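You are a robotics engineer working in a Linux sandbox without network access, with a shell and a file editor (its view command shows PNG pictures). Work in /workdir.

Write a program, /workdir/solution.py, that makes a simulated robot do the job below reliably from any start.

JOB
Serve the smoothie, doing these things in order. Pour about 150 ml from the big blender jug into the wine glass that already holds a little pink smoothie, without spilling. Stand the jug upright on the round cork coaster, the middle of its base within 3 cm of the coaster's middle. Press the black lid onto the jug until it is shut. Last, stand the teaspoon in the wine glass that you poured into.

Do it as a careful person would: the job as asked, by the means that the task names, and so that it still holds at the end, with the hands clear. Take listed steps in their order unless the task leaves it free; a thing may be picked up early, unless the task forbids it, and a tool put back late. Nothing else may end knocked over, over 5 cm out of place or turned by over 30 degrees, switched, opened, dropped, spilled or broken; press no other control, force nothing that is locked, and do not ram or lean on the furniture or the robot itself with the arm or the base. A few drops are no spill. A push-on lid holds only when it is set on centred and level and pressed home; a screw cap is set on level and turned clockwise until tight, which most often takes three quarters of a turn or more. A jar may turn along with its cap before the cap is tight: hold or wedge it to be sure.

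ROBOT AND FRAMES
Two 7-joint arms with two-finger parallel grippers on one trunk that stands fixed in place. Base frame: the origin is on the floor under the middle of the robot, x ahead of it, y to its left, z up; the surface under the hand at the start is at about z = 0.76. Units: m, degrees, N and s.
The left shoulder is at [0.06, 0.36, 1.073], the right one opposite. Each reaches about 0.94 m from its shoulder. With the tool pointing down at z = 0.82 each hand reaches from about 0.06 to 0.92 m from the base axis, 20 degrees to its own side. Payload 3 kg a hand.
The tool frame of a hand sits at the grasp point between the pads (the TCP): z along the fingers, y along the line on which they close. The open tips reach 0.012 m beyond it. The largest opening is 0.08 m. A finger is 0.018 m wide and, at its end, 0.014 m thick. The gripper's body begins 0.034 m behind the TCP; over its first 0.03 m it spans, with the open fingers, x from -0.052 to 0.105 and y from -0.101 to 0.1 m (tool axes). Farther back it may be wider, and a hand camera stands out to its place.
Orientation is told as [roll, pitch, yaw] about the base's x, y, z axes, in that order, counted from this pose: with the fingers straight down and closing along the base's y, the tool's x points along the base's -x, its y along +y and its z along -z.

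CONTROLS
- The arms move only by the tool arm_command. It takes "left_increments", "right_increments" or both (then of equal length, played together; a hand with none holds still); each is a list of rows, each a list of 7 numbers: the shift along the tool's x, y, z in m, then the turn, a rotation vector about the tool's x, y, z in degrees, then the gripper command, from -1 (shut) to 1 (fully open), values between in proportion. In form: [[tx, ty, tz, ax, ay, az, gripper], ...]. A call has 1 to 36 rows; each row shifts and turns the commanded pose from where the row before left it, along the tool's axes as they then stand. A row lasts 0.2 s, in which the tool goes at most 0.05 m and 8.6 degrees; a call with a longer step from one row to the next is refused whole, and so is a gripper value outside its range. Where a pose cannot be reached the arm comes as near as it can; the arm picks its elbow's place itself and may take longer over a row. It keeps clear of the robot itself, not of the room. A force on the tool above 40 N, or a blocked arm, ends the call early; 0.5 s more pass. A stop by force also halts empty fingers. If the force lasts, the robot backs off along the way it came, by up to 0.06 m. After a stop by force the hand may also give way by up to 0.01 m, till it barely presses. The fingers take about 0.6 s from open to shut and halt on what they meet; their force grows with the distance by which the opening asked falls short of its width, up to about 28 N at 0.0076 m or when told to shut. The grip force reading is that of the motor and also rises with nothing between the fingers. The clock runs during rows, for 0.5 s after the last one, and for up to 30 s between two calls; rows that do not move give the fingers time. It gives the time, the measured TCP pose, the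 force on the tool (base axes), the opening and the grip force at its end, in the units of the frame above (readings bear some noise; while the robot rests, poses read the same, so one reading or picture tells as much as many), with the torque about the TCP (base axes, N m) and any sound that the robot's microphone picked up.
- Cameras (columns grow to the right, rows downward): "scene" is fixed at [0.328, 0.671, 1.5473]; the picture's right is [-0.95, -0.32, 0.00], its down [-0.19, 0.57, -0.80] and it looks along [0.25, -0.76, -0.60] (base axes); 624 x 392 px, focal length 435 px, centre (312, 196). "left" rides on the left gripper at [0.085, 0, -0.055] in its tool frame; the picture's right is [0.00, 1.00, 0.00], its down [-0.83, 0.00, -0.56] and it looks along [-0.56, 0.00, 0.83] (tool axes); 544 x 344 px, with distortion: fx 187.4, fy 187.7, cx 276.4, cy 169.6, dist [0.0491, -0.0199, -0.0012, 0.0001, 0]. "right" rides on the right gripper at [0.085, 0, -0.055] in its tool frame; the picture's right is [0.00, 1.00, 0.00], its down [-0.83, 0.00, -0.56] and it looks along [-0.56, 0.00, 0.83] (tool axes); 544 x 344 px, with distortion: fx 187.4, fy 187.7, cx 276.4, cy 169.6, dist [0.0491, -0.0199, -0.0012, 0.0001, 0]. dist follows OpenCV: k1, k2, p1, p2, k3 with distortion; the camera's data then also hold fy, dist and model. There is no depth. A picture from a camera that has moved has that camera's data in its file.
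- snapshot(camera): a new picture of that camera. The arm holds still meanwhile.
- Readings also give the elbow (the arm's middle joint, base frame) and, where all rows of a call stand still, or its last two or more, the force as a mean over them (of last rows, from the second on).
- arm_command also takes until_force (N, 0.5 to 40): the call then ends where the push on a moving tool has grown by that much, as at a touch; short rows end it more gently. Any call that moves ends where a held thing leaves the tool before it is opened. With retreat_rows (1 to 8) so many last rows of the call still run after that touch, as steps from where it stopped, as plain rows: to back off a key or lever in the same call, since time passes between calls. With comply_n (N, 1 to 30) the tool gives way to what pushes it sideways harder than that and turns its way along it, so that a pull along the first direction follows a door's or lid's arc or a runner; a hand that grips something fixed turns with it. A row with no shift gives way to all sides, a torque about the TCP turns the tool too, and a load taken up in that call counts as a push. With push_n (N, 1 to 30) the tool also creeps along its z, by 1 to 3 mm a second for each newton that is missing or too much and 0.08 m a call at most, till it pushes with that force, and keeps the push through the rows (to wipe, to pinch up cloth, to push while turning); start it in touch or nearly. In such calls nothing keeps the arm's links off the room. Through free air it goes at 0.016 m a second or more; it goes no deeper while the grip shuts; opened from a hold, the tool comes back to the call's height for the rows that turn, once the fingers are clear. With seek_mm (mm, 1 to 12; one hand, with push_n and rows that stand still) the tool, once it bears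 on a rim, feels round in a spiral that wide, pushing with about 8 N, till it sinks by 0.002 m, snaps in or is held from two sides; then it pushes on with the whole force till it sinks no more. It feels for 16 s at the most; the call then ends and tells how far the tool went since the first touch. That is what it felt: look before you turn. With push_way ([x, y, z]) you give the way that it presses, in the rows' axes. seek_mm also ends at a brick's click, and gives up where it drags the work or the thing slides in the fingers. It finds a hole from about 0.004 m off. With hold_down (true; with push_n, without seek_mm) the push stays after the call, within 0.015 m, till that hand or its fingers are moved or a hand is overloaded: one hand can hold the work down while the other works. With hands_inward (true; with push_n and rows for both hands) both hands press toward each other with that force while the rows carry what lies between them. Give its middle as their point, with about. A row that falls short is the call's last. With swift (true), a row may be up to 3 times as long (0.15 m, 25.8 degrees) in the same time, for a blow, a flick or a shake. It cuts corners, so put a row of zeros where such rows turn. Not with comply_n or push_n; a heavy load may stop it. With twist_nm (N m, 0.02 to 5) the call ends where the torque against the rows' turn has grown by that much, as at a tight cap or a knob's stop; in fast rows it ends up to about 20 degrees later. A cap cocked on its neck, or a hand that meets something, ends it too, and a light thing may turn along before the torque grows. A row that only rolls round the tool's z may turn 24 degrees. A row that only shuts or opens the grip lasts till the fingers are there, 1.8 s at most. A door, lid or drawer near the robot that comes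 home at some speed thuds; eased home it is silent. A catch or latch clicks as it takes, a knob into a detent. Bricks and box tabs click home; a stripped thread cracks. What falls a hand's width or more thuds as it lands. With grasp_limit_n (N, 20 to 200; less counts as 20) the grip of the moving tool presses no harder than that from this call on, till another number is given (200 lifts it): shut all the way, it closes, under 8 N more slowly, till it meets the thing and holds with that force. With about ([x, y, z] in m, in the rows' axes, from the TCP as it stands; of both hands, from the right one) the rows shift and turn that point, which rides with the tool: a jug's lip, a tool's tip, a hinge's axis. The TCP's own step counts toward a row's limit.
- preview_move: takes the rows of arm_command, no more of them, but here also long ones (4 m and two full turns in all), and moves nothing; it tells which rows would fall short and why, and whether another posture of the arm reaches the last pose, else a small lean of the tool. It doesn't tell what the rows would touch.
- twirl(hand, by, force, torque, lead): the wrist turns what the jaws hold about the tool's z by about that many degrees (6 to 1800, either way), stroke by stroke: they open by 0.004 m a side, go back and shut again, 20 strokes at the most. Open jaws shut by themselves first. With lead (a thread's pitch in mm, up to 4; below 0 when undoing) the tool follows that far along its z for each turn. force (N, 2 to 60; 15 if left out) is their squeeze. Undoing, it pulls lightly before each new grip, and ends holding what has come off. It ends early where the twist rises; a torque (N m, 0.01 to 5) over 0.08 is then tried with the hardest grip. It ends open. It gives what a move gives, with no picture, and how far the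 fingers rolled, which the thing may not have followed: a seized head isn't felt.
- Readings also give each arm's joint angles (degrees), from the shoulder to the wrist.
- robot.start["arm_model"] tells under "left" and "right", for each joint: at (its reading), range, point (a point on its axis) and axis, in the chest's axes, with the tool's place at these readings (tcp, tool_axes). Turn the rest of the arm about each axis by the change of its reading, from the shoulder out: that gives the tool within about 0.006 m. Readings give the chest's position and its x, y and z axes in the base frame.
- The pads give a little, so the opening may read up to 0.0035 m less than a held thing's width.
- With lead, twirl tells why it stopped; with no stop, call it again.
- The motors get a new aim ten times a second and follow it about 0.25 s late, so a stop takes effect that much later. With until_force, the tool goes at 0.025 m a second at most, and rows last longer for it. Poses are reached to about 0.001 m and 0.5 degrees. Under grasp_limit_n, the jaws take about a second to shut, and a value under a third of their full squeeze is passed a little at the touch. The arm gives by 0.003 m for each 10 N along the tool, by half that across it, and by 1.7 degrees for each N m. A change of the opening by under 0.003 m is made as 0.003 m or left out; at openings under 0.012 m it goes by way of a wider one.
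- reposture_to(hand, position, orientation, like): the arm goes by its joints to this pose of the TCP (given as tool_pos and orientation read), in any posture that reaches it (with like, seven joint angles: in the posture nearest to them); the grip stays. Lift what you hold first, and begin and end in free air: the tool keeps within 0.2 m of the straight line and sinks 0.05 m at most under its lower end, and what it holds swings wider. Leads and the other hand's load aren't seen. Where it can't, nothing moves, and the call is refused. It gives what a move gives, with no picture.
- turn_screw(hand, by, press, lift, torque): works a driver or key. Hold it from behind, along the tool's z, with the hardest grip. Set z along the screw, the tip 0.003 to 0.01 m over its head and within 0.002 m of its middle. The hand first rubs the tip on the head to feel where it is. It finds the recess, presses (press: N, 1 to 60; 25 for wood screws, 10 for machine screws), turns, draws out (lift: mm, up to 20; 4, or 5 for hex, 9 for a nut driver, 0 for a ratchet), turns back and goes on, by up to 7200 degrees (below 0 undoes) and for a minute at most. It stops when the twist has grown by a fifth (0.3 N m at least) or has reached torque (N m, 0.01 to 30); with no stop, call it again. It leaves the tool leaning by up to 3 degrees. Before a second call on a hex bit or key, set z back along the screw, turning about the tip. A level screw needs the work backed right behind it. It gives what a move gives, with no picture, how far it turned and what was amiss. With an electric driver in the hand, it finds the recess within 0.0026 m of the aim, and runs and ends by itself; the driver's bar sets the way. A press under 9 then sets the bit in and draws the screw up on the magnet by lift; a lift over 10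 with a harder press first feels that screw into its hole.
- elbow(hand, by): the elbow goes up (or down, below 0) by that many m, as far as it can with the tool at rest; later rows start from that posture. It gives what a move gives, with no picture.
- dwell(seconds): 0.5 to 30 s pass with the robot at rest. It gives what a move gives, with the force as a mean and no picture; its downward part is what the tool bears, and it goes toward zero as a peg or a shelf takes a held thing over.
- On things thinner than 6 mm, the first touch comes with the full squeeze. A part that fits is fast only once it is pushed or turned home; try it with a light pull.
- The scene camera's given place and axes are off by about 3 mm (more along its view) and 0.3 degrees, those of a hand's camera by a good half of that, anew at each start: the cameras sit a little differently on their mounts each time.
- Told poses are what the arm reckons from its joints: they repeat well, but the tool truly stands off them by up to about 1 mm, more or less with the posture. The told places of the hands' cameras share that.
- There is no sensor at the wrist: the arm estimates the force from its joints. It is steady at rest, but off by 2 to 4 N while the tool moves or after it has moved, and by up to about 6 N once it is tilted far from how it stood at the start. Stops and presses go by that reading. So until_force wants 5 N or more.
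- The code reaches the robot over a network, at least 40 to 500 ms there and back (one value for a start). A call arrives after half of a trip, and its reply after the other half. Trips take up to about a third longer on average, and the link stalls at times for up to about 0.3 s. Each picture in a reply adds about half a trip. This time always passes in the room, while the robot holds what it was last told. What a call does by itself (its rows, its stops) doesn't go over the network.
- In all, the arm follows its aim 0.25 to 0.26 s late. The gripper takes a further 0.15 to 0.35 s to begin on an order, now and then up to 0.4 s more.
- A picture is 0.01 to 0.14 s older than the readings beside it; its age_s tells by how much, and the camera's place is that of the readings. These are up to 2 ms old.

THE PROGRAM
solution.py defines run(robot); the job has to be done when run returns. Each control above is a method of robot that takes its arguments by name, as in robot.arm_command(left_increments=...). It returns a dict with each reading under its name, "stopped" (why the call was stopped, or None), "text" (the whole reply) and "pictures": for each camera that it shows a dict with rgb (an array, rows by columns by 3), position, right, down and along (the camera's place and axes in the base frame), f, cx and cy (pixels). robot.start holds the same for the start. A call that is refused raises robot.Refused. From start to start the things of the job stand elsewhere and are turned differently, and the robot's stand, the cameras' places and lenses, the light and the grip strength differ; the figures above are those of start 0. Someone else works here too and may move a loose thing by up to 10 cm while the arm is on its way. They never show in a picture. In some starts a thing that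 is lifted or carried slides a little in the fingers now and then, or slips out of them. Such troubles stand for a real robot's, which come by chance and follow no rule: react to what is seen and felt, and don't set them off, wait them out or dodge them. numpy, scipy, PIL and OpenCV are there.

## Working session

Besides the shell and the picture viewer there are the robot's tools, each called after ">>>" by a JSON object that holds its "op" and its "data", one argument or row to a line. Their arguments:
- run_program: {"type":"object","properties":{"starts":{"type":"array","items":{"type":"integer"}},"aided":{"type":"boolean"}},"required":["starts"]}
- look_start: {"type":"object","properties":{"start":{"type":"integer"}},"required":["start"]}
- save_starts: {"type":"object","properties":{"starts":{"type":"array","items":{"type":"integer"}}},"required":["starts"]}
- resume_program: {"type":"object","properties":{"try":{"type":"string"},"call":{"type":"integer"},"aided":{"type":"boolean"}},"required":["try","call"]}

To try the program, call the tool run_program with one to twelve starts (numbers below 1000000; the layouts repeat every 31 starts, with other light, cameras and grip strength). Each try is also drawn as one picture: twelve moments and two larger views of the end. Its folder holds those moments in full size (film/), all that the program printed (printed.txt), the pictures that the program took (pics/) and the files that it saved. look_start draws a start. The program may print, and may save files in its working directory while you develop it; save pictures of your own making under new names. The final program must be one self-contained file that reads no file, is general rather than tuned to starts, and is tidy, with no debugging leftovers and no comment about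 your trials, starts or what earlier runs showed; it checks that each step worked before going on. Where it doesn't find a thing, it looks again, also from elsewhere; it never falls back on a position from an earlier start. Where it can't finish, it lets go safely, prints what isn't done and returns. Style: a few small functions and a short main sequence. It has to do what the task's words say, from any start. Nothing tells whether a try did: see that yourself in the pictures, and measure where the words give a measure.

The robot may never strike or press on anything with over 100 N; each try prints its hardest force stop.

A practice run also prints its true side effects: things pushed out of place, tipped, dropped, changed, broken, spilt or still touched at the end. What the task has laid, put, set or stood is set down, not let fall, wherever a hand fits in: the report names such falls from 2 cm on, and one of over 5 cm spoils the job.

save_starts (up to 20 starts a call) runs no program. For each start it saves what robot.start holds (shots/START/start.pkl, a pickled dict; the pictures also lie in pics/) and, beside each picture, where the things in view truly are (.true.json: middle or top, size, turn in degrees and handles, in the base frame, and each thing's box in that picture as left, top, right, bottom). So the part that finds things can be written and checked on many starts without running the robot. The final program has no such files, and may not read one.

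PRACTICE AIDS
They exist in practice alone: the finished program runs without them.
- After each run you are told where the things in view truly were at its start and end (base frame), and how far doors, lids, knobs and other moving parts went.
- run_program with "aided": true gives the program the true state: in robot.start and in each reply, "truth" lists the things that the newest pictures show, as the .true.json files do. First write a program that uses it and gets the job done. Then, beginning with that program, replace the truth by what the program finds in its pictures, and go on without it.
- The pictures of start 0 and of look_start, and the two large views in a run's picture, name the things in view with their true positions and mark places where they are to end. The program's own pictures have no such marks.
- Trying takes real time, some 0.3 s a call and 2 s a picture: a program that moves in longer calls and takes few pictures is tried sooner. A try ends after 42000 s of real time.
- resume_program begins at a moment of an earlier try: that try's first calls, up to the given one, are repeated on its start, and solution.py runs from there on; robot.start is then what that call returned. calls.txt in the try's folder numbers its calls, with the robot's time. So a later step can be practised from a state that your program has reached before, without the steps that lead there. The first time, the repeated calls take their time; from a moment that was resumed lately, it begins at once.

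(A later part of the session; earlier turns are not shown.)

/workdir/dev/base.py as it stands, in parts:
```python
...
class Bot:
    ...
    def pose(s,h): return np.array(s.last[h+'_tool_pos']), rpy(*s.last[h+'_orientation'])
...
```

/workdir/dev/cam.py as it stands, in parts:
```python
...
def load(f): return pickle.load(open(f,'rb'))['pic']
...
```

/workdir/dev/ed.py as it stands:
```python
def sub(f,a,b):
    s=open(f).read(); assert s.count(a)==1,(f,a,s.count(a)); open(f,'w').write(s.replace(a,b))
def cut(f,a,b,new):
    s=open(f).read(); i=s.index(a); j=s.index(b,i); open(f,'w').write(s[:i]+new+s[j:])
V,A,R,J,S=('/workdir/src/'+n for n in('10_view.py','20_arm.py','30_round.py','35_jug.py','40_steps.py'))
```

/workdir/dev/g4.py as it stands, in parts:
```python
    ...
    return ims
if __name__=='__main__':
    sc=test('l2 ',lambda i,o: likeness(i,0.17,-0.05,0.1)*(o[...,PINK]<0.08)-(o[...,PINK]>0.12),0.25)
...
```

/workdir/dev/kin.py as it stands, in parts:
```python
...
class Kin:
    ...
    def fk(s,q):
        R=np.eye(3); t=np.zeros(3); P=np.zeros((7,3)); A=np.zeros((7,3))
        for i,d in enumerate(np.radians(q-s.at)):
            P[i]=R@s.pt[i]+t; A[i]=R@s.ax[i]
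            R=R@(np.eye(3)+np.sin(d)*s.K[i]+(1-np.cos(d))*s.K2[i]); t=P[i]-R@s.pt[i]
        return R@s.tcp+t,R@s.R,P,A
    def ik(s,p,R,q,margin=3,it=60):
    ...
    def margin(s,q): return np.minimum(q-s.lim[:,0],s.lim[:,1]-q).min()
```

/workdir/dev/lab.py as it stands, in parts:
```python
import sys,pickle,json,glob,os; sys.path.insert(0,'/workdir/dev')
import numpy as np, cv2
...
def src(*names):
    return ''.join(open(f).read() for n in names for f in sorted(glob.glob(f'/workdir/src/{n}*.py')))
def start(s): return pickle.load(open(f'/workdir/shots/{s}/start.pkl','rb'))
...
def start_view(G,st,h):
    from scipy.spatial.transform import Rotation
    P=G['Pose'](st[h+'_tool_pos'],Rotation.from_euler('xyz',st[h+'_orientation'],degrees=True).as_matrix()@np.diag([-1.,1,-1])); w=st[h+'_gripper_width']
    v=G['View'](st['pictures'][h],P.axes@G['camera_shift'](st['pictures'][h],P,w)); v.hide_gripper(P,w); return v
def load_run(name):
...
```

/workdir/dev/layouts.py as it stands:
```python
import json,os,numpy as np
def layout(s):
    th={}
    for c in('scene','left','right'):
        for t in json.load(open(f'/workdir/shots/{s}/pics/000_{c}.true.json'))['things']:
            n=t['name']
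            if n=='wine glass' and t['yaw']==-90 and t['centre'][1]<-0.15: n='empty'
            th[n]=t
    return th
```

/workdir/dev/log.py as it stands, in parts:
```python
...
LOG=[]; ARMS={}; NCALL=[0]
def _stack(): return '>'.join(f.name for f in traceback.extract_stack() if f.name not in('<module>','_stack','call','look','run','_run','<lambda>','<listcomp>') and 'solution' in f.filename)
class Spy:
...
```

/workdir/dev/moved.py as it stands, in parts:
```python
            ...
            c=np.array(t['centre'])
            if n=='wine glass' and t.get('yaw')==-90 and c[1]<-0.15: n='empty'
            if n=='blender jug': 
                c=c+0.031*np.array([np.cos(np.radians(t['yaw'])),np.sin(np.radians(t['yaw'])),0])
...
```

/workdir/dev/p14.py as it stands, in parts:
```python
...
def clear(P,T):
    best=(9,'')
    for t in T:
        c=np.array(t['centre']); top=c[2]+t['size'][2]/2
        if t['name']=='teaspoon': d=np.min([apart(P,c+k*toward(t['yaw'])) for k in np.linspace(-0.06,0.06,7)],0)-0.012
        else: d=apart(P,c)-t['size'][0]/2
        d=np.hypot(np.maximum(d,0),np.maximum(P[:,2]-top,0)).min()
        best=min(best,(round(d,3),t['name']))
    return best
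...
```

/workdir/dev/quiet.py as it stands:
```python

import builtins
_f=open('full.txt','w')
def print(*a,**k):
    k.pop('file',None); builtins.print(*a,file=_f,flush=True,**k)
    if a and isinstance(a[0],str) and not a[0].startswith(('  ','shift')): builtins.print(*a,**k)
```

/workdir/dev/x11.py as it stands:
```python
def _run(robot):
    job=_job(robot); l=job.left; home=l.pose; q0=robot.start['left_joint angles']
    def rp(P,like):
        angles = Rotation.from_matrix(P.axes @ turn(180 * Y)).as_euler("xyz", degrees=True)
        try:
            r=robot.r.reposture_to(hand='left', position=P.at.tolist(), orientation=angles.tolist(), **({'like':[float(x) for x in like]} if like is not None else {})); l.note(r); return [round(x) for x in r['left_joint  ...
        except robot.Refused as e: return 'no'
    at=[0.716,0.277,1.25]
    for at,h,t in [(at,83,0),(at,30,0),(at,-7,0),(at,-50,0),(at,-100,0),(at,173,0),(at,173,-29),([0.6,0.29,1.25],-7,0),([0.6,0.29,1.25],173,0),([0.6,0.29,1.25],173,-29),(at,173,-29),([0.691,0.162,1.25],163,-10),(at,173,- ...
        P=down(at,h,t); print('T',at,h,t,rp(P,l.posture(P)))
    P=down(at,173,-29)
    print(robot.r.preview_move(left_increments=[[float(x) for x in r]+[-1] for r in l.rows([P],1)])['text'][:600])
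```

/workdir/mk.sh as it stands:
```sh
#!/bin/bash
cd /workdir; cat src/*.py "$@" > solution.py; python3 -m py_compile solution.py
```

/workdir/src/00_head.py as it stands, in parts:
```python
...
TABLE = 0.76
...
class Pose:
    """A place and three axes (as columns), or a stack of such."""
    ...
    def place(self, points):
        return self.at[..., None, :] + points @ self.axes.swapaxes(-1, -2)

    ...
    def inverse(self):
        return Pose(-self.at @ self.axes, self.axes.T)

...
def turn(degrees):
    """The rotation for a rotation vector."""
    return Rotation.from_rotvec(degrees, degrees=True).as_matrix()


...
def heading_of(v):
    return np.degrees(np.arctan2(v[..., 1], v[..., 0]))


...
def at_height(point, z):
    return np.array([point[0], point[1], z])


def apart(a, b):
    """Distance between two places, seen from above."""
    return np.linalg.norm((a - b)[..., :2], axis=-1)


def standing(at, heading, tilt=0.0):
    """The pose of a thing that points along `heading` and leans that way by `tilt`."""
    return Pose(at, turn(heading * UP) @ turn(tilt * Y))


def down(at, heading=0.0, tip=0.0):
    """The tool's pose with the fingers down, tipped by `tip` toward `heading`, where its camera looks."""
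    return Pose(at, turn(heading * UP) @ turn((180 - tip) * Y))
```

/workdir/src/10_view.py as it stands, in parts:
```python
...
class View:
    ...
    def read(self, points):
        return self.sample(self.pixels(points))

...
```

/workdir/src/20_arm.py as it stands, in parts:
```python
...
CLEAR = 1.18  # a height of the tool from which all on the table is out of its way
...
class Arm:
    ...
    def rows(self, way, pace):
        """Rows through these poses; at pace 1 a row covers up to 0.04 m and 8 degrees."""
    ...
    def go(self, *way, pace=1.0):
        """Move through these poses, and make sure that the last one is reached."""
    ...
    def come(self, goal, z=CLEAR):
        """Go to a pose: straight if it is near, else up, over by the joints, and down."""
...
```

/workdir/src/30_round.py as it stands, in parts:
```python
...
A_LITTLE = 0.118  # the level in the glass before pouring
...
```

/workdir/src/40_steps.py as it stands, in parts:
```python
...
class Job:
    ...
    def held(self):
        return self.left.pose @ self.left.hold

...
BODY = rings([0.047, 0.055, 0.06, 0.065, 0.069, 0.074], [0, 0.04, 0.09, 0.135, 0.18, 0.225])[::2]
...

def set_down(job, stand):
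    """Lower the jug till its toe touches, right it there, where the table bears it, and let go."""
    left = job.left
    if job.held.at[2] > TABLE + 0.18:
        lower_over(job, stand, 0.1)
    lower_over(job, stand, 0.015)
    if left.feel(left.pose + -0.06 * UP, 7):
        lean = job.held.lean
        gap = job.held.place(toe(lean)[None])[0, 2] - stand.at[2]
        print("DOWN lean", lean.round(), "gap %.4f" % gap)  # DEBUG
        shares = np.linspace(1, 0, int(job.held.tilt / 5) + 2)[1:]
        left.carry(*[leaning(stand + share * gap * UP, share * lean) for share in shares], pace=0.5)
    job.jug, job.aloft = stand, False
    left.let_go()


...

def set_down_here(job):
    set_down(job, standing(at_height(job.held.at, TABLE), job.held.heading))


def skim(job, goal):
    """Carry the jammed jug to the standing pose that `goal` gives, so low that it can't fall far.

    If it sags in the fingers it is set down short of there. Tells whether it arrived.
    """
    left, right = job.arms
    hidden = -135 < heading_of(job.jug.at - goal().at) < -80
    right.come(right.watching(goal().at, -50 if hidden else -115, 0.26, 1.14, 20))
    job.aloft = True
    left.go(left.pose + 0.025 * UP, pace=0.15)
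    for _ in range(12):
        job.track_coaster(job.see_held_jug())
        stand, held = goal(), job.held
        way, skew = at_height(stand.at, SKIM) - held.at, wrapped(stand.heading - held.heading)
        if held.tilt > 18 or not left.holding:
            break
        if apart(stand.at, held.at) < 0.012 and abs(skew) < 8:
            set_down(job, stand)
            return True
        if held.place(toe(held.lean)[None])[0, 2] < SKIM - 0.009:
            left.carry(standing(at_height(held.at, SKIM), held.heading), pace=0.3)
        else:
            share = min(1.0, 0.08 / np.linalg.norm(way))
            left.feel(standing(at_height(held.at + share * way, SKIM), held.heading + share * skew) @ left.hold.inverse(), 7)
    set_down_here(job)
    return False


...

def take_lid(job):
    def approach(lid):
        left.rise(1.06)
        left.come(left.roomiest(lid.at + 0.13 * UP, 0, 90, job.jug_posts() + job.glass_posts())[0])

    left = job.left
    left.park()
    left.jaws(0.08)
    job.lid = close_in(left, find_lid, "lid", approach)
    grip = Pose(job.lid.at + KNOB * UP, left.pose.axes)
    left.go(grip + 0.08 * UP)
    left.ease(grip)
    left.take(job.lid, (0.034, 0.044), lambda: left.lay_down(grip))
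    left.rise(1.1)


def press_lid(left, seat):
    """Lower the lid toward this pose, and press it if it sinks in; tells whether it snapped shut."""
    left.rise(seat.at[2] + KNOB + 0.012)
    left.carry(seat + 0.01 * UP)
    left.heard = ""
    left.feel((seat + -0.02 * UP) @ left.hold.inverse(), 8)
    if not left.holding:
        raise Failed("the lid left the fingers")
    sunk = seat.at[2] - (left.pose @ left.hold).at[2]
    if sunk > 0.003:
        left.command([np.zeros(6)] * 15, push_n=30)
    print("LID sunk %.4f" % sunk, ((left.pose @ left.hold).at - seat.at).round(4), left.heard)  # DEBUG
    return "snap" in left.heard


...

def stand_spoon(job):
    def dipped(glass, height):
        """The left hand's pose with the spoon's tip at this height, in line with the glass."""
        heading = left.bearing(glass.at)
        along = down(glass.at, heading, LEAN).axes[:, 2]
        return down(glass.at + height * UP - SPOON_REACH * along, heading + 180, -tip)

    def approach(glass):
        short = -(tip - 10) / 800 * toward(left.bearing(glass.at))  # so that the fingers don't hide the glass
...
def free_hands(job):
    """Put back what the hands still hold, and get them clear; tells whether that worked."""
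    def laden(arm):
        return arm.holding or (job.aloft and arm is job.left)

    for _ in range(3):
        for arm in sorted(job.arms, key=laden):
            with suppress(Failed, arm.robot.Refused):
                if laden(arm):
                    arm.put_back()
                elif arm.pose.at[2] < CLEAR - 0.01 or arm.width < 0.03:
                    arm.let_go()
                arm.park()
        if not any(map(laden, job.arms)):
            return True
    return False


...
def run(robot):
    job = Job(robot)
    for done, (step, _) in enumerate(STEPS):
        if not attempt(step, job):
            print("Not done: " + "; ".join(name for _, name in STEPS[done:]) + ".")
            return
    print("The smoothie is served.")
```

```bash
cd /workdir; python3 - <<'E'
import sys; sys.path.insert(0,'/workdir/dev')
from ed import *
cut(S,'def set_down_here','def skim','''def set_down_here(job):
    """Stand the jammed jug where it is, or where it stood if that is close: the grip pulls it aside."""
    near = apart(job.held.at, job.jug.at) < 0.04
    set_down(job, job.jug if near else standing(at_height(job.held.at, TABLE), job.held.heading))


''')
cut(S,'    hidden = -135 <','    job.aloft = True\n    left.go(left.pose + 0.025','''    spot = np.array([0.64 if job.jug.at[0] < goal().at[0] else 0.42, -0.33, 1.19])  # to see past the jug
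    right.come(down(spot, heading_of(goal().at - spot), 15))
''')
sub(S,'''        for arm in sorted(job.arms, key=laden):''','''        for arm in sorted(job.arms, key=lambda arm: (laden(arm), -arm.pose.at[2])):''')
sub(S,'elif arm.pose.at[2] < CLEAR - 0.01 or arm.width < 0.03:','elif arm.opening == 0 or arm.pose.at[2] < 0.95:')
E
cat > dev/dry.py <<'E'
"""Kinematic dry run of the whole job on a mock robot, with the truth for the finders."""
from lab import *
from kin import Kin
import traceback
G={}; exec(src('00','10','20','30','35','40'),G); globals().update({k:v for k,v in G.items() if not k.startswith('__')})
def seg(a,b,n=6): return a+(b-a)*np.linspace(0,1,n)[:,None]
HB=np.array([[x,y,z] for z in(-0.045,-0.075) for x,ys in((0,np.linspace(-0.075,0.075,5)),(0.08,[0]),(-0.03,[0])) for y in ys])
def balls(k,q,w):
    x,R,P,A=k.fk(q); T=Pose(x,R); fl=x-0.11*R[:,2]
    B=[np.c_[seg(P[1],P[2]),[0.065]*6],np.c_[seg(P[2],P[3],2),[0.065]*2],np.c_[seg(P[3],P[4],8),np.linspace(0.065,0.05,8)],np.c_[seg(P[5],P[6],3),[0.055]*3],np.c_[seg(P[6],fl,4),[0.05]*4],np.c_[T.place(HB),[0.028]*len(HB)]]
    return np.vstack(B)
def where(): return '>'.join([f.name for f in traceback.extract_stack() if f.filename=='<string>' and f.name not in('run','attempt','command','<lambda>','go','<genexpr>')][-4:])
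class Mock:
    class Refused(Exception): pass
    def __init__(s,n):
        st=start(n); s.k={h:Kin(st,h) for h in('left','right')}; s.q={h:np.array(st[h+'_joint angles'],float) for h in s.k}; s.w={h:0.08 for h in s.k}
        s.T={h:Pose(*s.k[h].fk(s.q[h])[:2]) for h in s.k}; s.start={**s.reply(),'pictures':{'left':None,'right':None}}; s.notes={}
        L=layout(n); e=np.array(L['empty']['centre']) if 'empty' in L else None; s.L=L
        s.jug=standing(at_height(L['blender jug']['centre'],TABLE)+0.031*Y,90); s.glass=standing(at_height(L['wine glass']['centre'],TABLE),0); s.coaster=standing(at_height(L['coaster']['centre'],TABLE+0.006),0)
        s.spoon=standing(at_height(L['teaspoon']['centre'],TABLE),L['teaspoon']['yaw']+180); d=at_height(e-[0.725,-0.245,0],0); s.d=d
        s.lid=standing(np.array([0.528,0.292,TABLE])+d,0); s.att=None; s.level=A_LITTLE; s.lidon=False
        s.decor=[(np.array([x,y,0])+d,r,h,nm) for x,y,r,h,nm in((0.725,-0.245,0.038,0.2,'empty'),(0.72,-0.345,0.032,0.15,'tall'),(0.778,-0.108,0.02,0.077,'shot'),(0.841,-0.063,0.02,0.077,'shot'),(0.878,-0.116,0.02,0.077,'shot'),(0.915,-0.17,0.043,0.074,'goji'),(0.705,0.375,0.045,0.032,'sponge'),(0.82,0.40,0.07,0.205,'straws'),(0.95,-0.03,0.06,0.12,'basket'))]
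    def things(s): return s.decor+[(s.glass.at,0.038,0.2,'glass')]+([] if s.lidon else [(s.lid.at,0.075,0.022,'lid'),(s.lid.at,0.02,0.045,'knob')])
    def note(s,kind,val):
        k=(kind,where()); s.notes[k]=min(s.notes.get(k,9),val)
    def reply(s,stopped=None):
        r={'stopped':stopped,'heard':'snap'}
        for h in s.k: r[h+'_tool_pos']=s.T[h].at; r[h+'_orientation']=Rotation.from_matrix(s.T[h].axes@turn(180*Y)).as_euler('xyz',degrees=True); r[h+'_gripper_width']=s.w[h]
        return r
    def check(s,h):
        if s.att and s.att[0]==h: s.jug=s.T[h]@s.att[1]
        a,b=(balls(s.k[x],s.q[x],s.w[x]) for x in(h,'left' if h=='right' else 'right'))
        s.note('arms',(np.linalg.norm(a[:,None,:3]-b[:,:3],axis=-1)-a[:,None,3]-b[:,3]).min()); s.note('limit '+h,s.k[h].margin(s.q[h])/100)
        J=s.jug.place(BODY); th=s.things()
        for c,r,top,nm in th:
            dist=lambda P: np.hypot(np.maximum(apart(P,c)-r,0),np.maximum(P[:,2]-TABLE-top,0))
            s.note(h+'-'+nm,(dist(a[:,:3])-a[:,3]).min())
            if s.att and s.att[0]==h: s.note('jug-'+nm,dist(J).min())
        o=b if s.att and s.att[0]==h else a[:-len(HB)] if h=='left' or s.att else a if not s.att else None
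        s.note('jug-arm',(np.linalg.norm(o[:,None,:3]-J,axis=-1)-o[:,None,3]).min())
    def arm_command(s,until_force=None,about=None,push_n=None,**kw):
        (h,rows),=[(k.split('_')[0],v) for k,v in kw.items()]; w=where()
        for i,r in enumerate(rows):
            r=np.array(r); c=np.zeros(3) if about is None else np.array(about); R=turn(r[3:6]); T=s.T[h]@Pose(r[:3]+c-R@c,R)
            if until_force and 'set_down' in w and s.jug.place(BODY)[:,2].min()<TABLE+0.003+0.006*(apart(s.jug.at,s.coaster.at)<0.03): return s.reply('touch')
            if until_force and 'press_lid' in w and i>=4: return s.reply('touch')
            q=s.k[h].ik(T.at,T.axes,s.q[h],margin=2)
            if q is None: s.note('IK '+h,-1); s.notes[('at',str((T.at.round(2),s.q[h].round())))]=-1
            else: s.q[h]=q
            s.T[h]=T; s.check(h)
        g=(rows[-1][6]+1)*0.04
        if g<0.001 and s.w[h]>0.039 and 'jaws' in w:
            s.w[h]=0.003 if 'spoon' in w else 0.038 if 'lid' in w else 0.03
            if 'jug' in w and 'lid' not in w: s.att=(h,s.T[h].inverse()@s.jug)
            if 'lid' in w: s.lidon=True
        elif g>0.001:
            if s.att and s.att[0]==h: s.att=None; s.jug=standing(at_height(s.jug.at,TABLE+0.006*(apart(s.jug.at,s.coaster.at)<0.03)),s.jug.heading)
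            s.w[h]=g
        return s.reply()
    def reposture_to(s,hand,position,orientation,like):
        T=Pose(position,Rotation.from_euler('xyz',orientation,degrees=True).as_matrix()@turn(180*Y)); q=s.k[hand].ik(T.at,T.axes,like,margin=2,it=200)
        if q is None: s.note('refused '+hand,-0.5); raise s.Refused('no way')
        s.q[hand]=q; s.T[hand]=T; s.check(hand); return s.reply()
class Dummy:
    def hide(s,*a): pass
def setup(m):
    def look(a): a.overviews.append(Dummy()); return Dummy()
    def measure(v,g,l):
        m.level+=0.008; return m.glass,m.level
    def room_map(job):
        th=m.things()+[(m.coaster.at,0.055,0,'')]+[(m.spoon.place(np.array([[x,0,0]]))[0],0.012,0,'') for x in(-0.05,0,0.05)]
        return lambda P: np.min([np.hypot(np.maximum(apart(P,c)-r,0),np.maximum(P[...,2]-TABLE-top,0)) for c,r,top,_ in th]+[np.hypot(np.maximum(P[...,0]-0.40-m.d[0],0),P[...,2]-TABLE)],0).min(-1)
    Arm.look=look; m.spoonleft=True
    def fs(v): return None if 'stand_spoon' == where().split('>')[-1] else m.spoon
    G.update(camera_shift=lambda *a:np.zeros(3),find_jug=lambda *a:m.jug,fit_jug=lambda *a:(m.jug,1),follow_jug=lambda *a:m.jug,find_glass=lambda *a:m.glass,find_coaster=lambda *a:m.coaster,find_lid=lambda *a:m.lid,find_spoon=fs,
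             find_glassware=lambda *a:[at_height(d[0],TABLE) for d in m.decor[:2]],measure_glass=measure,smoothie_at=lambda *a:True,adjust=lambda v,t,p,*a:(p,1),room_map=room_map)
if __name__=='__main__':
    for n in eval(sys.argv[1]):
        m=Mock(n); setup(m); out=[]; G['print']=lambda *a: out.append(' '.join(map(str,a))) if a[0].startswith(('Trouble','Not','PLACE','SPOON')) else None
        run(m); print('==',n,*[o[:42] for o in out],sep=' | ')
        for (k,w),v in m.notes.items():
            if v<{'arms':0.07,'limit left':0.025,'limit right':0.025}.get(k,0.015) and not(k in('jug-glass',) and v>0.005) and not('knob' in k and 'take_lid' in w) and not('left-lid'==k and 'take_lid' in w): print('     %-12s %.3f %s'%(k,v,w))
E
time OMP_NUM_THREADS=1 python3 dev/dry.py 'range(0,6)'
```

```text
== | 0 | PLACE [ 0.46 -0.06  0.76] 0.0 0.036 0.056  | PLACE [0.44 0.   0.76] 0.0 0.04 0.024 [0.5 | SPOON skew 1 True [array([0.845, 0.037, 0.
     jug-arm      -0.008 pour>pick_up_tipped>turn_jug>jaws
     jug-arm      -0.008 pour>pick_up_tipped>turn_jug>feel
     jug-arm      0.010 pour>pick_up_tipped>turn_jug>let_go
     arms         0.041 stand_spoon>hand_over_spoon
     arms         0.041 stand_spoon>hand_over_spoon>take>jaws
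     arms         0.041 stand_spoon>hand_over_spoon>let_go>jaws
     arms         0.043 stand_spoon>hand_over_spoon>let_goTraceback (most recent call last):
  File "/workdir/dev/dry.py", line 79, in <module>
    m=Mock(n); setup(m); out=[]; G['print']=lambda *a: out.append(' '.join(map(str,a))) if a[0].startswith(('Trouble','Not','PLACE','SPOON')) else None
  File "/workdir/dev/dry.py", line 20, in __init__
    s.spoon=standing(at_height(L['teaspoon']['centre'],TABLE),L['teaspoon']['yaw']+180); d=at_height(e-[0.725,-0.245,0],0); s.d=d
                                                                                                     ~^~~~~~~~~~~~~~~~~
TypeError: unsupported operand type(s) for -: 'NoneType' and 'list'

real	0m9.271s
user	0m7.773s
sys	0m0.979s
```

```bash
cd /workdir; ls shots | wc -l; cat > dev/p19.py <<'E'
from lab import *
G={}; exec(src('00','10','20','30','35','40'),G); globals().update({k:v for k,v in G.items() if not k.startswith('__')})
G['print']=lambda *a:None
D={}
for n in range(31):
    L=layout(n); F=find_glassware([start_view(G,start(n),'right')],standing(L['wine glass']['centre'],0))
    D[n]=(np.round((F[0]-[0.72,-0.345,TABLE])/0.05)*0.05).tolist(); print(n,D[n],F[0],'empty' in L and np.array(L['empty']['centre'])[:2]-[0.725,-0.245])
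json.dump(D,open('/workdir/dev/offsets.json','w'))
E
OMP_NUM_THREADS=1 python3 dev/p19.py
python3 - <<'E'
s=open('/workdir/dev/dry.py').read()
s=s.replace("d=at_height(e-[0.725,-0.245,0],0)","d=np.array(json.load(open('/workdir/dev/offsets.json'))[str(n)])")
s=s.replace("o=b if s.att and s.att[0]==h else a[:-len(HB)] if h=='left' or s.att else a if not s.att else None","o=b if s.att and s.att[0]==h else a[:-len(HB)] if h=='left' or 'turn_jug' in where() else a")
s=s.replace("if v<{'arms':0.07,","if v<{'arms':0.035 if 'hand_over' in w else 0.07,")
open('/workdir/dev/dry.py','w').write(s)
E
(OMP_NUM_THREADS=1 python3 dev/dry.py 'range(0,16)' > /tmp/d1.txt 2>&1 &  OMP_NUM_THREADS=1 python3 dev/dry.py 'range(16,31)' > /tmp/d2.txt 2>&1; wait); cat /tmp/d1.txt /tmp/d2.txt | sed 's/ | SPOON skew/ sk/; s/PLACE//g; s/\[array.*//' | cut -c1-170
```

```text
40
0 [-0.05, -0.05, 0.0] [ 0.67  -0.392  0.76 ] [-0.05 -0.05]
1 [0.05, 0.05, 0.0] [ 0.766 -0.296  0.76 ] False
2 [-0.0, 0.0, 0.0] [ 0.718 -0.344  0.76 ] [0. 0.]
3 [-0.0, 0.0, 0.0] [ 0.718 -0.344  0.76 ] [0. 0.]
4 [-0.05, 0.0, 0.0] [ 0.67  -0.344  0.76 ] [-0.05  0.  ]
5 [0.0, -0.0, 0.0] [ 0.722 -0.348  0.76 ] False
6 [-0.05, -0.05, 0.0] [ 0.67  -0.396  0.76 ] [-0.05 -0.05]
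7 [-0.0, -0.05, 0.0] [ 0.718 -0.396  0.76 ] [ 0.   -0.05]
8 [-0.0, -0.05, 0.0] [ 0.718 -0.396  0.76 ] [ 0.   -0.05]
9 [-0.05, 0.05, 0.0] [ 0.67  -0.292  0.76 ] [-0.05  0.05]
10 [-0.0, -0.05, 0.0] [ 0.718 -0.396  0.76 ] [ 0.   -0.05]
11 [-0.0, 0.05, 0.0] [ 0.718 -0.296  0.76 ] False
12 [-0.05, -0.05, 0.0] [ 0.67  -0.396  0.76 ] [-0.05 -0.05]
13 [-0.0, 0.0, 0.0] [ 0.718 -0.344  0.76 ] [0. 0.]
14 [0.0, 0.0, 0.0] [ 0.722 -0.344  0.76 ] [0. 0.]
15 [-0.05, -0.05, 0.0] [ 0.67  -0.396  0.76 ] [-0.05 -0.05]
16 [-0.0, 0.0, 0.0] [ 0.718 -0.344  0.76 ] False
17 [-0.0, 0.0, 0.0] [ 0.718 -0.344  0.76 ] False
18 [-0.0, -0.05, 0.0] [ 0.718 -0.392  0.76 ] False
19 [-0.0, 0.0, 0.0] [ 0.718 -0.344  0.76 ] [0. 0.]
20 [-0.05, 0.05, 0.0] [ 0.67  -0.292  0.76 ] [-0.05  0.05]
21 [-0.0, 0.0, 0.0] [ 0.718 -0.344  0.76 ] [0. 0.]
22 [-0.0, 0.0, 0.0] [ 0.718 -0.344  0.76 ] False
23 [-0.05, 0.05, 0.0] [ 0.67  -0.296  0.76 ] [-0.05  0.05]
24 [-0.0, 0.0, 0.0] [ 0.718 -0.344  0.76 ] [0. 0.]
25 [0.05, 0.0, 0.0] [ 0.766 -0.344  0.76 ] False
26 [-0.0, 0.0, 0.0] [ 0.718 -0.344  0.76 ] [0. 0.]
27 [0.0, 0.0, 0.0] [ 0.722 -0.344  0.76 ] [0. 0.]
28 [-0.0, 0.0, 0.0] [ 0.718 -0.344  0.76 ] [0. 0.]
29 [-0.05, 0.0, 0.0] [ 0.67  -0.344  0.76 ] [-0.05  0.  ]
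30 [-0.0, 0.0, 0.0] [ 0.718 -0.344  0.76 ] False
== | 0 |  [ 0.46 -0.06  0.76] 0.0 0.036 0.056  |  [0.44 0.   0.76] 0.0 0.04 0.024 [0.5 sk 1 True 
== | 1 |  [0.56 0.04 0.76] 0.0 0.036 0.042 [0. |  [0.54 0.06 0.76] 0.0 0.035 0.024 [0. sk 1 True 
     arms         0.012 stand_spoon>hand_over_spoon
     arms         0.012 stand_spoon>hand_over_spoon>take>jaws
     arms         0.012 stand_spoon>hand_over_spoon>let_go>jaws
     arms         0.012 stand_spoon>hand_over_spoon>let_go
== | 2 |  [0.58 0.08 0.76] 0.0 0.035 0.048 [ 0 |  [0.56 0.1  0.76] 0.0 0.038 0.024 [ 0 sk 35 True 
     jug-arm      0.011 approach>come>ease>feel
     jug-arm      0.012 stand_spoon>hand_over_spoon>come>rise
== | 3 |  [0.58 0.08 0.76] 0.0 0.035 0.064 [0. |  [0.52 0.1  0.76] 0.0 0.04 0.024 [ 0. sk 5 True 
     arms         0.034 stand_spoon>hand_over_spoon
     arms         0.034 stand_spoon>hand_over_spoon>take>jaws
     arms         0.034 stand_spoon>hand_over_spoon>let_go>jaws
     arms         0.035 stand_spoon>hand_over_spoon>let_go
== | 4 |  [0.54 0.08 0.76] 0.0 0.037 0.057 [ 0 |  [0.5  0.1  0.76] 0.0 0.038 0.024 [0. sk -1 True 
     arms         0.012 stand_spoon>hand_over_spoon
     arms         0.012 stand_spoon>hand_over_spoon>take>jaws
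     arms         0.012 stand_spoon>hand_over_spoon>let_go>jaws
     arms         0.012 stand_spoon>hand_over_spoon>let_go
== | 5 |  [0.56 0.04 0.76] -0.25 0.035 0.045 [ |  [0.54 0.02 0.76] 0.0 0.039 0.024 [0. sk -11 True 
     arms         0.032 stand_spoon>hand_over_spoon
     arms         0.032 stand_spoon>hand_over_spoon>take>jaws
     arms         0.032 stand_spoon>hand_over_spoon>let_go>jaws
     arms         0.032 stand_spoon>hand_over_spoon>let_go
== | 6 |  [ 0.48 -0.16  0.76] -0.25 0.039 0.08 |  [ 0.44 -0.08  0.76] 0.0 0.039 0.024  sk -34 True 
     arms         0.012 stand_spoon>hand_over_spoon
     arms         0.012 stand_spoon>hand_over_spoon>take>jaws
     arms         0.012 stand_spoon>hand_over_spoon>let_go>jaws
     arms         0.012 stand_spoon>hand_over_spoon>let_go
== | 7 |  [ 0.52 -0.06  0.76] -0.25 0.032 0.04 |  [0.64 0.1  0.76] 0.0 0.044 0.025 [0. sk 1 True 
     jug-straws   0.007 pour>carry
     jug-straws   0.007 pour>pour_dashes>dash
     arms         0.022 stand_spoon>hand_over_spoon
     arms         0.022 stand_spoon>hand_over_spoon>take>jaws
     arms         0.022 stand_spoon>hand_over_spoon>let_go>jaws
     arms         0.021 stand_spoon>hand_over_spoon>let_go
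== | 8 |  [ 0.56 -0.16  0.76] -0.75 0.036 0.05 |  [ 0.58 -0.02  0.76] 0.0 0.029 0.024  sk -4 True 
     arms         0.012 stand_spoon>hand_over_spoon
     arms         0.012 stand_spoon>hand_over_spoon>take>jaws
     arms         0.012 stand_spoon>hand_over_spoon>let_go>jaws
     arms         0.012 stand_spoon>hand_over_spoon>let_go
== | 9 |  [ 0.44 -0.08  0.76] -0.25 0.037 0.06 |  [0.54 0.14 0.76] 0.0 0.044 0.025 [0. sk -5 True 
     arms         0.019 stand_spoon>hand_over_spoon
     arms         0.019 stand_spoon>hand_over_spoon>take>jaws
     arms         0.019 stand_spoon>hand_over_spoon>let_go>jaws
     arms         0.018 stand_spoon>hand_over_spoon>let_go
== | 10 |  [ 0.55  -0.207  0.76 ] -0.5 0.045 0. |  [ 0.5  -0.06  0.76] 0.0 0.042 0.025  sk -43 True 
     arms         0.032 stand_spoon>hand_over_spoon
     arms         0.032 stand_spoon>hand_over_spoon>take>jaws
     arms         0.032 stand_spoon>hand_over_spoon>let_go>jaws
     arms         0.031 stand_spoon>hand_over_spoon>let_go
== | 11 |  [0.6  0.14 0.76] -0.5 0.034 0.06 [0. |  [0.56 0.18 0.76] -0.75 0.036 0.024 [ sk 21 True 
== | 12 |  [ 0.44 -0.08  0.76] 0.0 0.039 0.056  |  [ 0.44 -0.08  0.76] 0.0 0.039 0.025  sk 1 True 
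     arms         0.012 stand_spoon>hand_over_spoon
     arms         0.012 stand_spoon>hand_over_spoon>take>jaws
     arms         0.012 stand_spoon>hand_over_spoon>let_go>jaws
     arms         0.012 stand_spoon>hand_over_spoon>let_go
== | 13 |  [ 0.5  -0.02  0.76] -0.25 0.035 0.05 |  [ 0.5  -0.02  0.76] -0.25 0.035 0.02 sk -6 True 
     arms         0.012 stand_spoon>hand_over_spoon
     arms         0.012 stand_spoon>hand_over_spoon>take>jaws
     arms         0.012 stand_spoon>hand_over_spoon>let_go>jaws
     arms         0.012 stand_spoon>hand_over_spoon>let_go
== | 14 |  [0.54 0.02 0.76] 0.0 0.039 0.049 [ 0 |  [0.54 0.04 0.76] 0.0 0.037 0.024 [0. sk 0 True 
     arms         0.031 stand_spoon>hand_over_spoon
     arms         0.031 stand_spoon>hand_over_spoon>take>jaws
     arms         0.031 stand_spoon>hand_over_spoon>let_go>jaws
     arms         0.031 stand_spoon>hand_over_spoon>let_go
== | 15 |  [ 0.44 -0.16  0.76] 0.0 0.043 0.026  |  [0.48 0.   0.76] 0.0 0.04 0.024 [0.6 sk 5 True 
     right-empty  0.013 approach>come>ease>feel
     right-empty  0.013 take_spoon>come>ease>feel
     right-empty  0.013 stand_spoon>take_spoon>feel
     right-empty  0.013 stand_spoon>take_spoon>take>jaws
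     right-empty  0.013 stand_spoon>hand_over_spoon>come>rise
     arms         0.024 stand_spoon>hand_over_spoon
     arms         0.024 stand_spoon>hand_over_spoon>take>jaws
     arms         0.024 stand_spoon>hand_over_spoon>let_go>jaws
     arms         0.023 stand_spoon>hand_over_spoon>let_go
== | 16 |  [ 0.54  -0.253  0.76 ] 0.0 0.071 0.0 |  [ 0.5  -0.02  0.76] -0.25 0.035 0.02 sk -1 True 
     arms         0.056 pour>pick_up_tipped>carry_over>carry
     arms         0.057 close_in>approach>park>come
     arms         0.012 stand_spoon>hand_over_spoon
     arms         0.012 stand_spoon>hand_over_spoon>take>jaws
     arms         0.012 stand_spoon>hand_over_spoon>let_go>jaws
     arms         0.012 stand_spoon>hand_over_spoon>let_go
== | 17 |  [ 0.52 -0.1   0.76] -0.5 0.037 0.05  |  [0.58 0.12 0.76] 0.0 0.036 0.024 [0. sk -1 True 
== | 18 |  [ 0.5  -0.1   0.76] -0.25 0.036 0.06 |  [ 0.5  -0.1   0.76] -0.25 0.036 0.02 sk 0 True 
     arms         0.033 stand_spoon>hand_over_spoon
     arms         0.033 stand_spoon>hand_over_spoon>take>jaws
     arms         0.033 stand_spoon>hand_over_spoon>let_go>jaws
     arms         0.033 stand_spoon>hand_over_spoon>let_go
== | 19 |  [ 0.52 -0.14  0.76] -0.25 0.036 0.09 |  [ 0.5  -0.06  0.76] -0.5 0.035 0.025 sk -1 True 
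== | 20 |  [0.44 0.02 0.76] 0.0 0.035 0.049 [ 0 |  [0.58 0.18 0.76] 0.0 0.036 0.024 [0. sk -1 True 
     arms         0.012 stand_spoon>hand_over_spoon
     arms         0.012 stand_spoon>hand_over_spoon>take>jaws
     arms         0.012 stand_spoon>hand_over_spoon>let_go>jaws
     arms         0.012 stand_spoon>hand_over_spoon>let_go
== | 21 |  [0.54 0.02 0.76] 0.0 0.039 0.058 [ 0 |  [0.54 0.04 0.76] 0.0 0.037 0.024 [0. sk 9 True 
     jug-straws   0.000 pour>carry
     jug-straws   0.000 pour>pour_dashes>dash
     jug-straws   0.006 stand_jug>put_down>carry_over>carry
== | 22 |  [ 0.56 -0.16  0.76] -1.0 0.038 0.055 |  [ 0.52 -0.02  0.76] 0.75 0.033 0.024 sk 0 True 
     arms         0.015 stand_spoon>hand_over_spoon
     arms         0.015 stand_spoon>hand_over_spoon>take>jaws
     arms         0.015 stand_spoon>hand_over_spoon>let_go>jaws
     arms         0.015 stand_spoon>hand_over_spoon>let_go
== | 23 |  [0.54 0.12 0.76] 0.0 0.037 0.058 [0. |  [0.52 0.14 0.76] 0.0 0.042 0.024 [0. sk -11 True 
     arms         0.012 stand_spoon>hand_over_spoon
     arms         0.012 stand_spoon>hand_over_spoon>take>jaws
     arms         0.012 stand_spoon>hand_over_spoon>let_go>jaws
     arms         0.012 stand_spoon>hand_over_spoon>let_go
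== | 24 |  [ 0.56 -0.16  0.76] -1.0 0.039 0.048 |  [ 0.56 -0.12  0.76] -1.0 0.035 0.025 sk 1 True 
     arms         0.012 stand_spoon>hand_over_spoon
     arms         0.012 stand_spoon>hand_over_spoon>take>jaws
     arms         0.012 stand_spoon>hand_over_spoon>let_go>jaws
     arms         0.012 stand_spoon>hand_over_spoon>let_go
== | 25 |  [0.54  0.072 0.76 ] 0.0 0.043 0.048  |  [0.58 0.04 0.76] 0.0 0.038 0.024 [0. sk 0 True 
     arms         0.033 stand_spoon>hand_over_spoon
     arms         0.033 stand_spoon>hand_over_spoon>take>jaws
     arms         0.033 stand_spoon>hand_over_spoon>let_go>jaws
     arms         0.033 stand_spoon>hand_over_spoon>let_go
== | 26 |  [0.52 0.   0.76] 0.0 0.036 0.038 [ 0 |  [0.52 0.02 0.76] 0.0 0.035 0.024 [0. sk -1 True 
     arms         0.012 stand_spoon>hand_over_spoon
     arms         0.012 stand_spoon>hand_over_spoon>take>jaws
     arms         0.012 stand_spoon>hand_over_spoon>let_go>jaws
     arms         0.012 stand_spoon>hand_over_spoon>let_go
== | 27 |  [ 0.5  -0.12  0.76] -0.25 0.051 0.03 |  [ 0.5  -0.02  0.76] -0.5 0.039 0.025 sk -9 True 
     arms         0.012 stand_spoon>hand_over_spoon
     arms         0.012 stand_spoon>hand_over_spoon>take>jaws
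     arms         0.012 stand_spoon>hand_over_spoon>let_go>jaws
     arms         0.012 stand_spoon>hand_over_spoon>let_go
== | 28 |  [0.58 0.08 0.76] 0.0 0.035 0.064 [0. |  [ 0.5  -0.16  0.76] 0.0 0.036 0.024  sk 1 True 
     arms         0.017 stand_spoon>hand_over_spoon
     arms         0.017 stand_spoon>hand_over_spoon>take>jaws
     arms         0.017 stand_spoon>hand_over_spoon>let_go>jaws
     arms         0.017 stand_spoon>hand_over_spoon>let_go
== | 29 |  [0.54 0.08 0.76] 0.0 0.037 0.051 [0. |  [0.52 0.1  0.76] 0.0 0.037 0.024 [0. sk -1 True 
     arms         0.027 stand_spoon>hand_over_spoon
     arms         0.027 stand_spoon>hand_over_spoon>take>jaws
     arms         0.027 stand_spoon>hand_over_spoon>let_go>jaws
     arms         0.026 stand_spoon>hand_over_spoon>let_go
== | 30 |  [0.58 0.04 0.76] -0.5 0.035 0.045 [  |  [0.56 0.08 0.76] -0.25 0.037 0.024 [ sk -1 True 
     arms         0.012 stand_spoon>hand_over_spoon
     arms         0.012 stand_spoon>hand_over_spoon>take>jaws
     arms         0.012 stand_spoon>hand_over_spoon>let_go>jaws
     arms         0.012 stand_spoon>hand_over_spoon>let_go
```

```bash
cd /workdir; ./mk.sh dev/log.py dev/quiet.py
```

```text
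(no output)
```

>>> {"op": "run_program", "data": {
  "starts": [182,167,160,163],
  "aided": true
}}

```text
start 182: the program ran to its end; ended at 503 s after 238 calls; force stops 0; side effects: none; picture: runs/052_start182/film.png
truly, at the start (base frame, m): blender jug middle [0.468, -0.142, 0.873], turned 90.0 degrees; wine glass middle [0.673, -0.028, 0.86], turned -103.0 degrees; coaster middle [0.583, 0.118, 0.763], turned -169.0 degrees; teaspoon middle [0.565, -0.347, 0.767], turned -15.0 degrees; wine glass middle [0.725, -0.245, 0.86], turned -90.0 degrees
truly, at the end (base frame, m): blender jug middle [0.56, 0.133, 0.879], turned -29.0 degrees; wine glass middle [0.673, -0.028, 0.86], turned -103.0 degrees; coaster middle [0.583, 0.117, 0.763], turned -170.0 degrees; teaspoon middle [0.663, -0.019, 0.922], turned -25.0 degrees
truly, parts that move: blender speed dial turns from 0 (shut) to 90 (open) degrees: 0 at the start, 0 to 0 on the way, 0 at the end; blender pulse button slides from 0 (shut) to 3 (open) mm: -0 at the start, -0 to -0 on the way, -0 at the end
GLASSWARE 0.44 0.89 [ 0.718 -0.344  0.76 ] [ 0.722 -0.248  0.76 ]
PLACE [ 0.48 -0.04  0.76] 0.0 0.036 0.033 [ 0.47 -0.11  0.76]
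DOWN lean [-0. -0.  0.] gap 0.0019
POUR tilt 60.2 missing 150 miss [ 1.  1. -1.]
POUR tilt 62.6 missing 116 miss [ 1.  1. -4.]
POUR tilt 65.5 missing 80 miss [-0.  3. -6.]
POUR tilt 68.2 missing 40 miss [ 2.  2. -4.]
POUR tilt 69.0 missing 15 miss [ 2.  4. -4.]
POUR tilt 71.4 missing 2 miss [ 1.  2. -3.]
PLACE [ 0.48 -0.02  0.76] -0.25 0.035 0.025 [0.58 0.12 0.77]
DOWN lean [ 0. 55. -0.] gap -0.0006
DOWN lean [-1.  1.  0.] gap -0.0005
JUG OFF COASTER [0.0058 0.0022 0.    ]
LID hold [-0.0015  0.0001  0.0345]
LID sunk 0.0105 [ 0.0018 -0.0007 -0.0124] snap
SPOON skew -17 True [array([ 0.671, -0.028,  0.76 ]), array([ 0.718, -0.344,  0.76 ]), array([ 0.722, -0.248,  0.76 ])]
The smoothie is served.

start 167: the program ran to its end; ended at 482 s after 238 calls; force stops 0; side effects: none; picture: runs/052_start167/film.png
truly, at the start (base frame, m): blender jug middle [0.482, -0.126, 0.873], turned 90.0 degrees; wine glass middle [0.65, 0.073, 0.86], turned 93.0 degrees; coaster middle [0.404, 0.062, 0.763], turned 135.0 degrees; teaspoon middle [0.391, -0.38, 0.767], turned -112.0 degrees; wine glass middle [0.675, -0.295, 0.86], turned -90.0 degrees
truly, at the end (base frame, m): blender jug middle [0.376, 0.074, 0.879], turned -24.0 degrees; wine glass middle [0.65, 0.073, 0.86], turned 93.0 degrees; coaster middle [0.405, 0.062, 0.763], turned 135.0 degrees; teaspoon middle [0.638, 0.079, 0.922], turned -29.0 degrees
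GLASSWARE 0.55 0.95 [ 0.67  -0.396  0.76 ] [ 0.674 -0.296  0.76 ]
PLACE [ 0.52 -0.02  0.76] -0.25 0.032 0.05 [ 0.48 -0.09  0.76]
DOWN lean [ 0.  0. -0.] gap 0.0026
POUR tilt 60.1 missing 150 miss [1. 2. 0.]
POUR tilt 63.7 missing 131 miss [-1. -2. -5.]
POUR tilt 67.7 missing 69 miss [-1. -0. -5.]
POUR tilt 70.0 missing 28 miss [ 0.  3. -5.]
POUR tilt 71.1 missing 13 miss [ 5.  9. -4.]
POUR tilt 72.3 missing 2 miss [ 0.  3. -3.]
PLACE [ 0.52 -0.02  0.76] -0.25 0.033 0.022 [0.4  0.06 0.77]
DOWN lean [ 0. 55. -0.] gap 0.0007
DOWN lean [-0.  0.  0.] gap 0.0019
JUG OFF COASTER [-0.001   0.0006  0.    ]
LID hold [-0.0017 -0.0001  0.0349]
LID sunk 0.0102 [ 0.0013 -0.001  -0.0127] snap
SPOON skew 0 True [array([0.649, 0.071, 0.76 ]), array([ 0.67 , -0.396,  0.76 ]), array([ 0.674, -0.296,  0.76 ])]
The smoothie is served.

start 160: the program ran to its end; ended at 609 s after 278 calls; force stops 0; side effects: none; picture: runs/052_start160/film.png
truly, at the start (base frame, m): blender jug middle [0.629, 0.09, 0.873], turned 90.0 degrees; wine glass middle [0.81, 0.057, 0.86], turned 76.0 degrees; coaster middle [0.461, 0.139, 0.763], turned -176.0 degrees; teaspoon middle [0.557, -0.319, 0.767], turned 35.0 degrees; wine glass middle [0.725, -0.245, 0.86], turned -90.0 degrees
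truly, at the end (base frame, m): blender jug middle [0.438, 0.143, 0.879], turned -14.0 degrees; wine glass middle [0.81, 0.057, 0.86], turned 76.0 degrees; coaster middle [0.463, 0.138, 0.763], turned -176.0 degrees; teaspoon middle [0.557, -0.319, 0.767], turned 35.0 degrees
GLASSWARE 0.50 0.93 [ 0.718 -0.344  0.76 ] [ 0.722 -0.248  0.76 ]
PLACE [0.54 0.02 0.76] -0.5 0.039 0.049 [0.63 0.12 0.76]
DOWN lean [-0.  0.  0.] gap -0.0003
POUR tilt 59.9 missing 150 miss [-1. -1. -1.]
POUR tilt 63.7 missing 123 miss [-0.  0. -5.]
POUR tilt 65.3 missing 68 miss [ 2.  4. -6.]
POUR tilt 67.7 missing 41 miss [ 1.  2. -4.]
POUR tilt 69.9 missing 18 miss [-0. -1. -3.]
POUR tilt 71.7 missing 7 miss [ 0. -1. -1.]
PLACE [ 0.48 -0.14  0.76] 0.0 0.035 0.015 [0.47 0.14 0.77]
DOWN lean [-4. 55.  0.] gap -0.0003
DOWN lean [ 0. -0.  0.] gap 0.0004
JUG OFF COASTER [ 0.0015 -0.0013  0.    ]
Trouble: the left hand met something on its way.
Trouble: the left hand met something on its way.
Trouble: the left hand met something on its way.
Trouble: the left hand met something on its way.
Not done: pressing the lid on; standing the spoon in the glass.

start 163: the program ran to its end; ended at 589 s after 246 calls; force stops 0; side effects: none; picture: runs/052_start163/film.png
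truly, at the start (base frame, m): blender jug middle [0.591, -0.114, 0.873], turned 90.0 degrees; wine glass middle [0.681, 0.086, 0.86], turned 106.0 degrees; coaster middle [0.476, 0.061, 0.763], turned 5.0 degrees; teaspoon middle [0.44, -0.14, 0.767], turned 54.0 degrees; wine glass middle [0.725, -0.295, 0.86], turned -90.0 degrees; blender lid middle [0.528, 0.242, 0.782], turned -90.0 degrees
truly, at the end (base frame, m): blender jug middle [0.45, 0.077, 0.879], turned -29.0 degrees; wine glass middle [0.681, 0.086, 0.86], turned 106.0 degrees; coaster middle [0.478, 0.06, 0.763], turned 4.0 degrees; teaspoon middle [0.674, 0.098, 0.923], turned -51.0 degrees
GLASSWARE 0.37 0.93 [ 0.718 -0.396  0.76 ] [ 0.722 -0.296  0.76 ]
PLACE [ 0.58 -0.02  0.76] 0.0 0.021 0.042 [ 0.59 -0.08  0.76]
DOWN lean [-0.  0.  0.] gap 0.0015
POUR tilt 60.2 missing 150 miss [-0. -1. -0.]
POUR tilt 63.9 missing 95 miss [ 1.  1. -4.]
POUR tilt 68.1 missing 19 miss [-1. -2. -6.]
POUR tilt 69.4 missing 8 miss [-0.  1. -3.]
PLACE [ 0.56 -0.04  0.76] -1.0 0.032 0.024 [0.48 0.06 0.77]
DOWN lean [-1. 55.  0.] gap -0.0010
DOWN lean [-0. -1.  0.] gap 0.0018
JUG OFF COASTER [0.0015 0.0023 0.    ]
LID hold [-0.0005 -0.0001  0.0342]
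LID sunk 0.0102 [ 0.0019 -0.0014 -0.0119] snap
SPOON skew -5 True [array([0.68 , 0.086, 0.76 ]), array([ 0.718, -0.396,  0.76 ]), array([ 0.722, -0.296,  0.76 ])]
Trouble: the right hand's fingers did not shut on what they should.
SPOON skew -21 True [array([0.68 , 0.086, 0.76 ]), array([ 0.718, -0.396,  0.76 ]), array([ 0.722, -0.296,  0.76 ])]
The smoothie is served.
```

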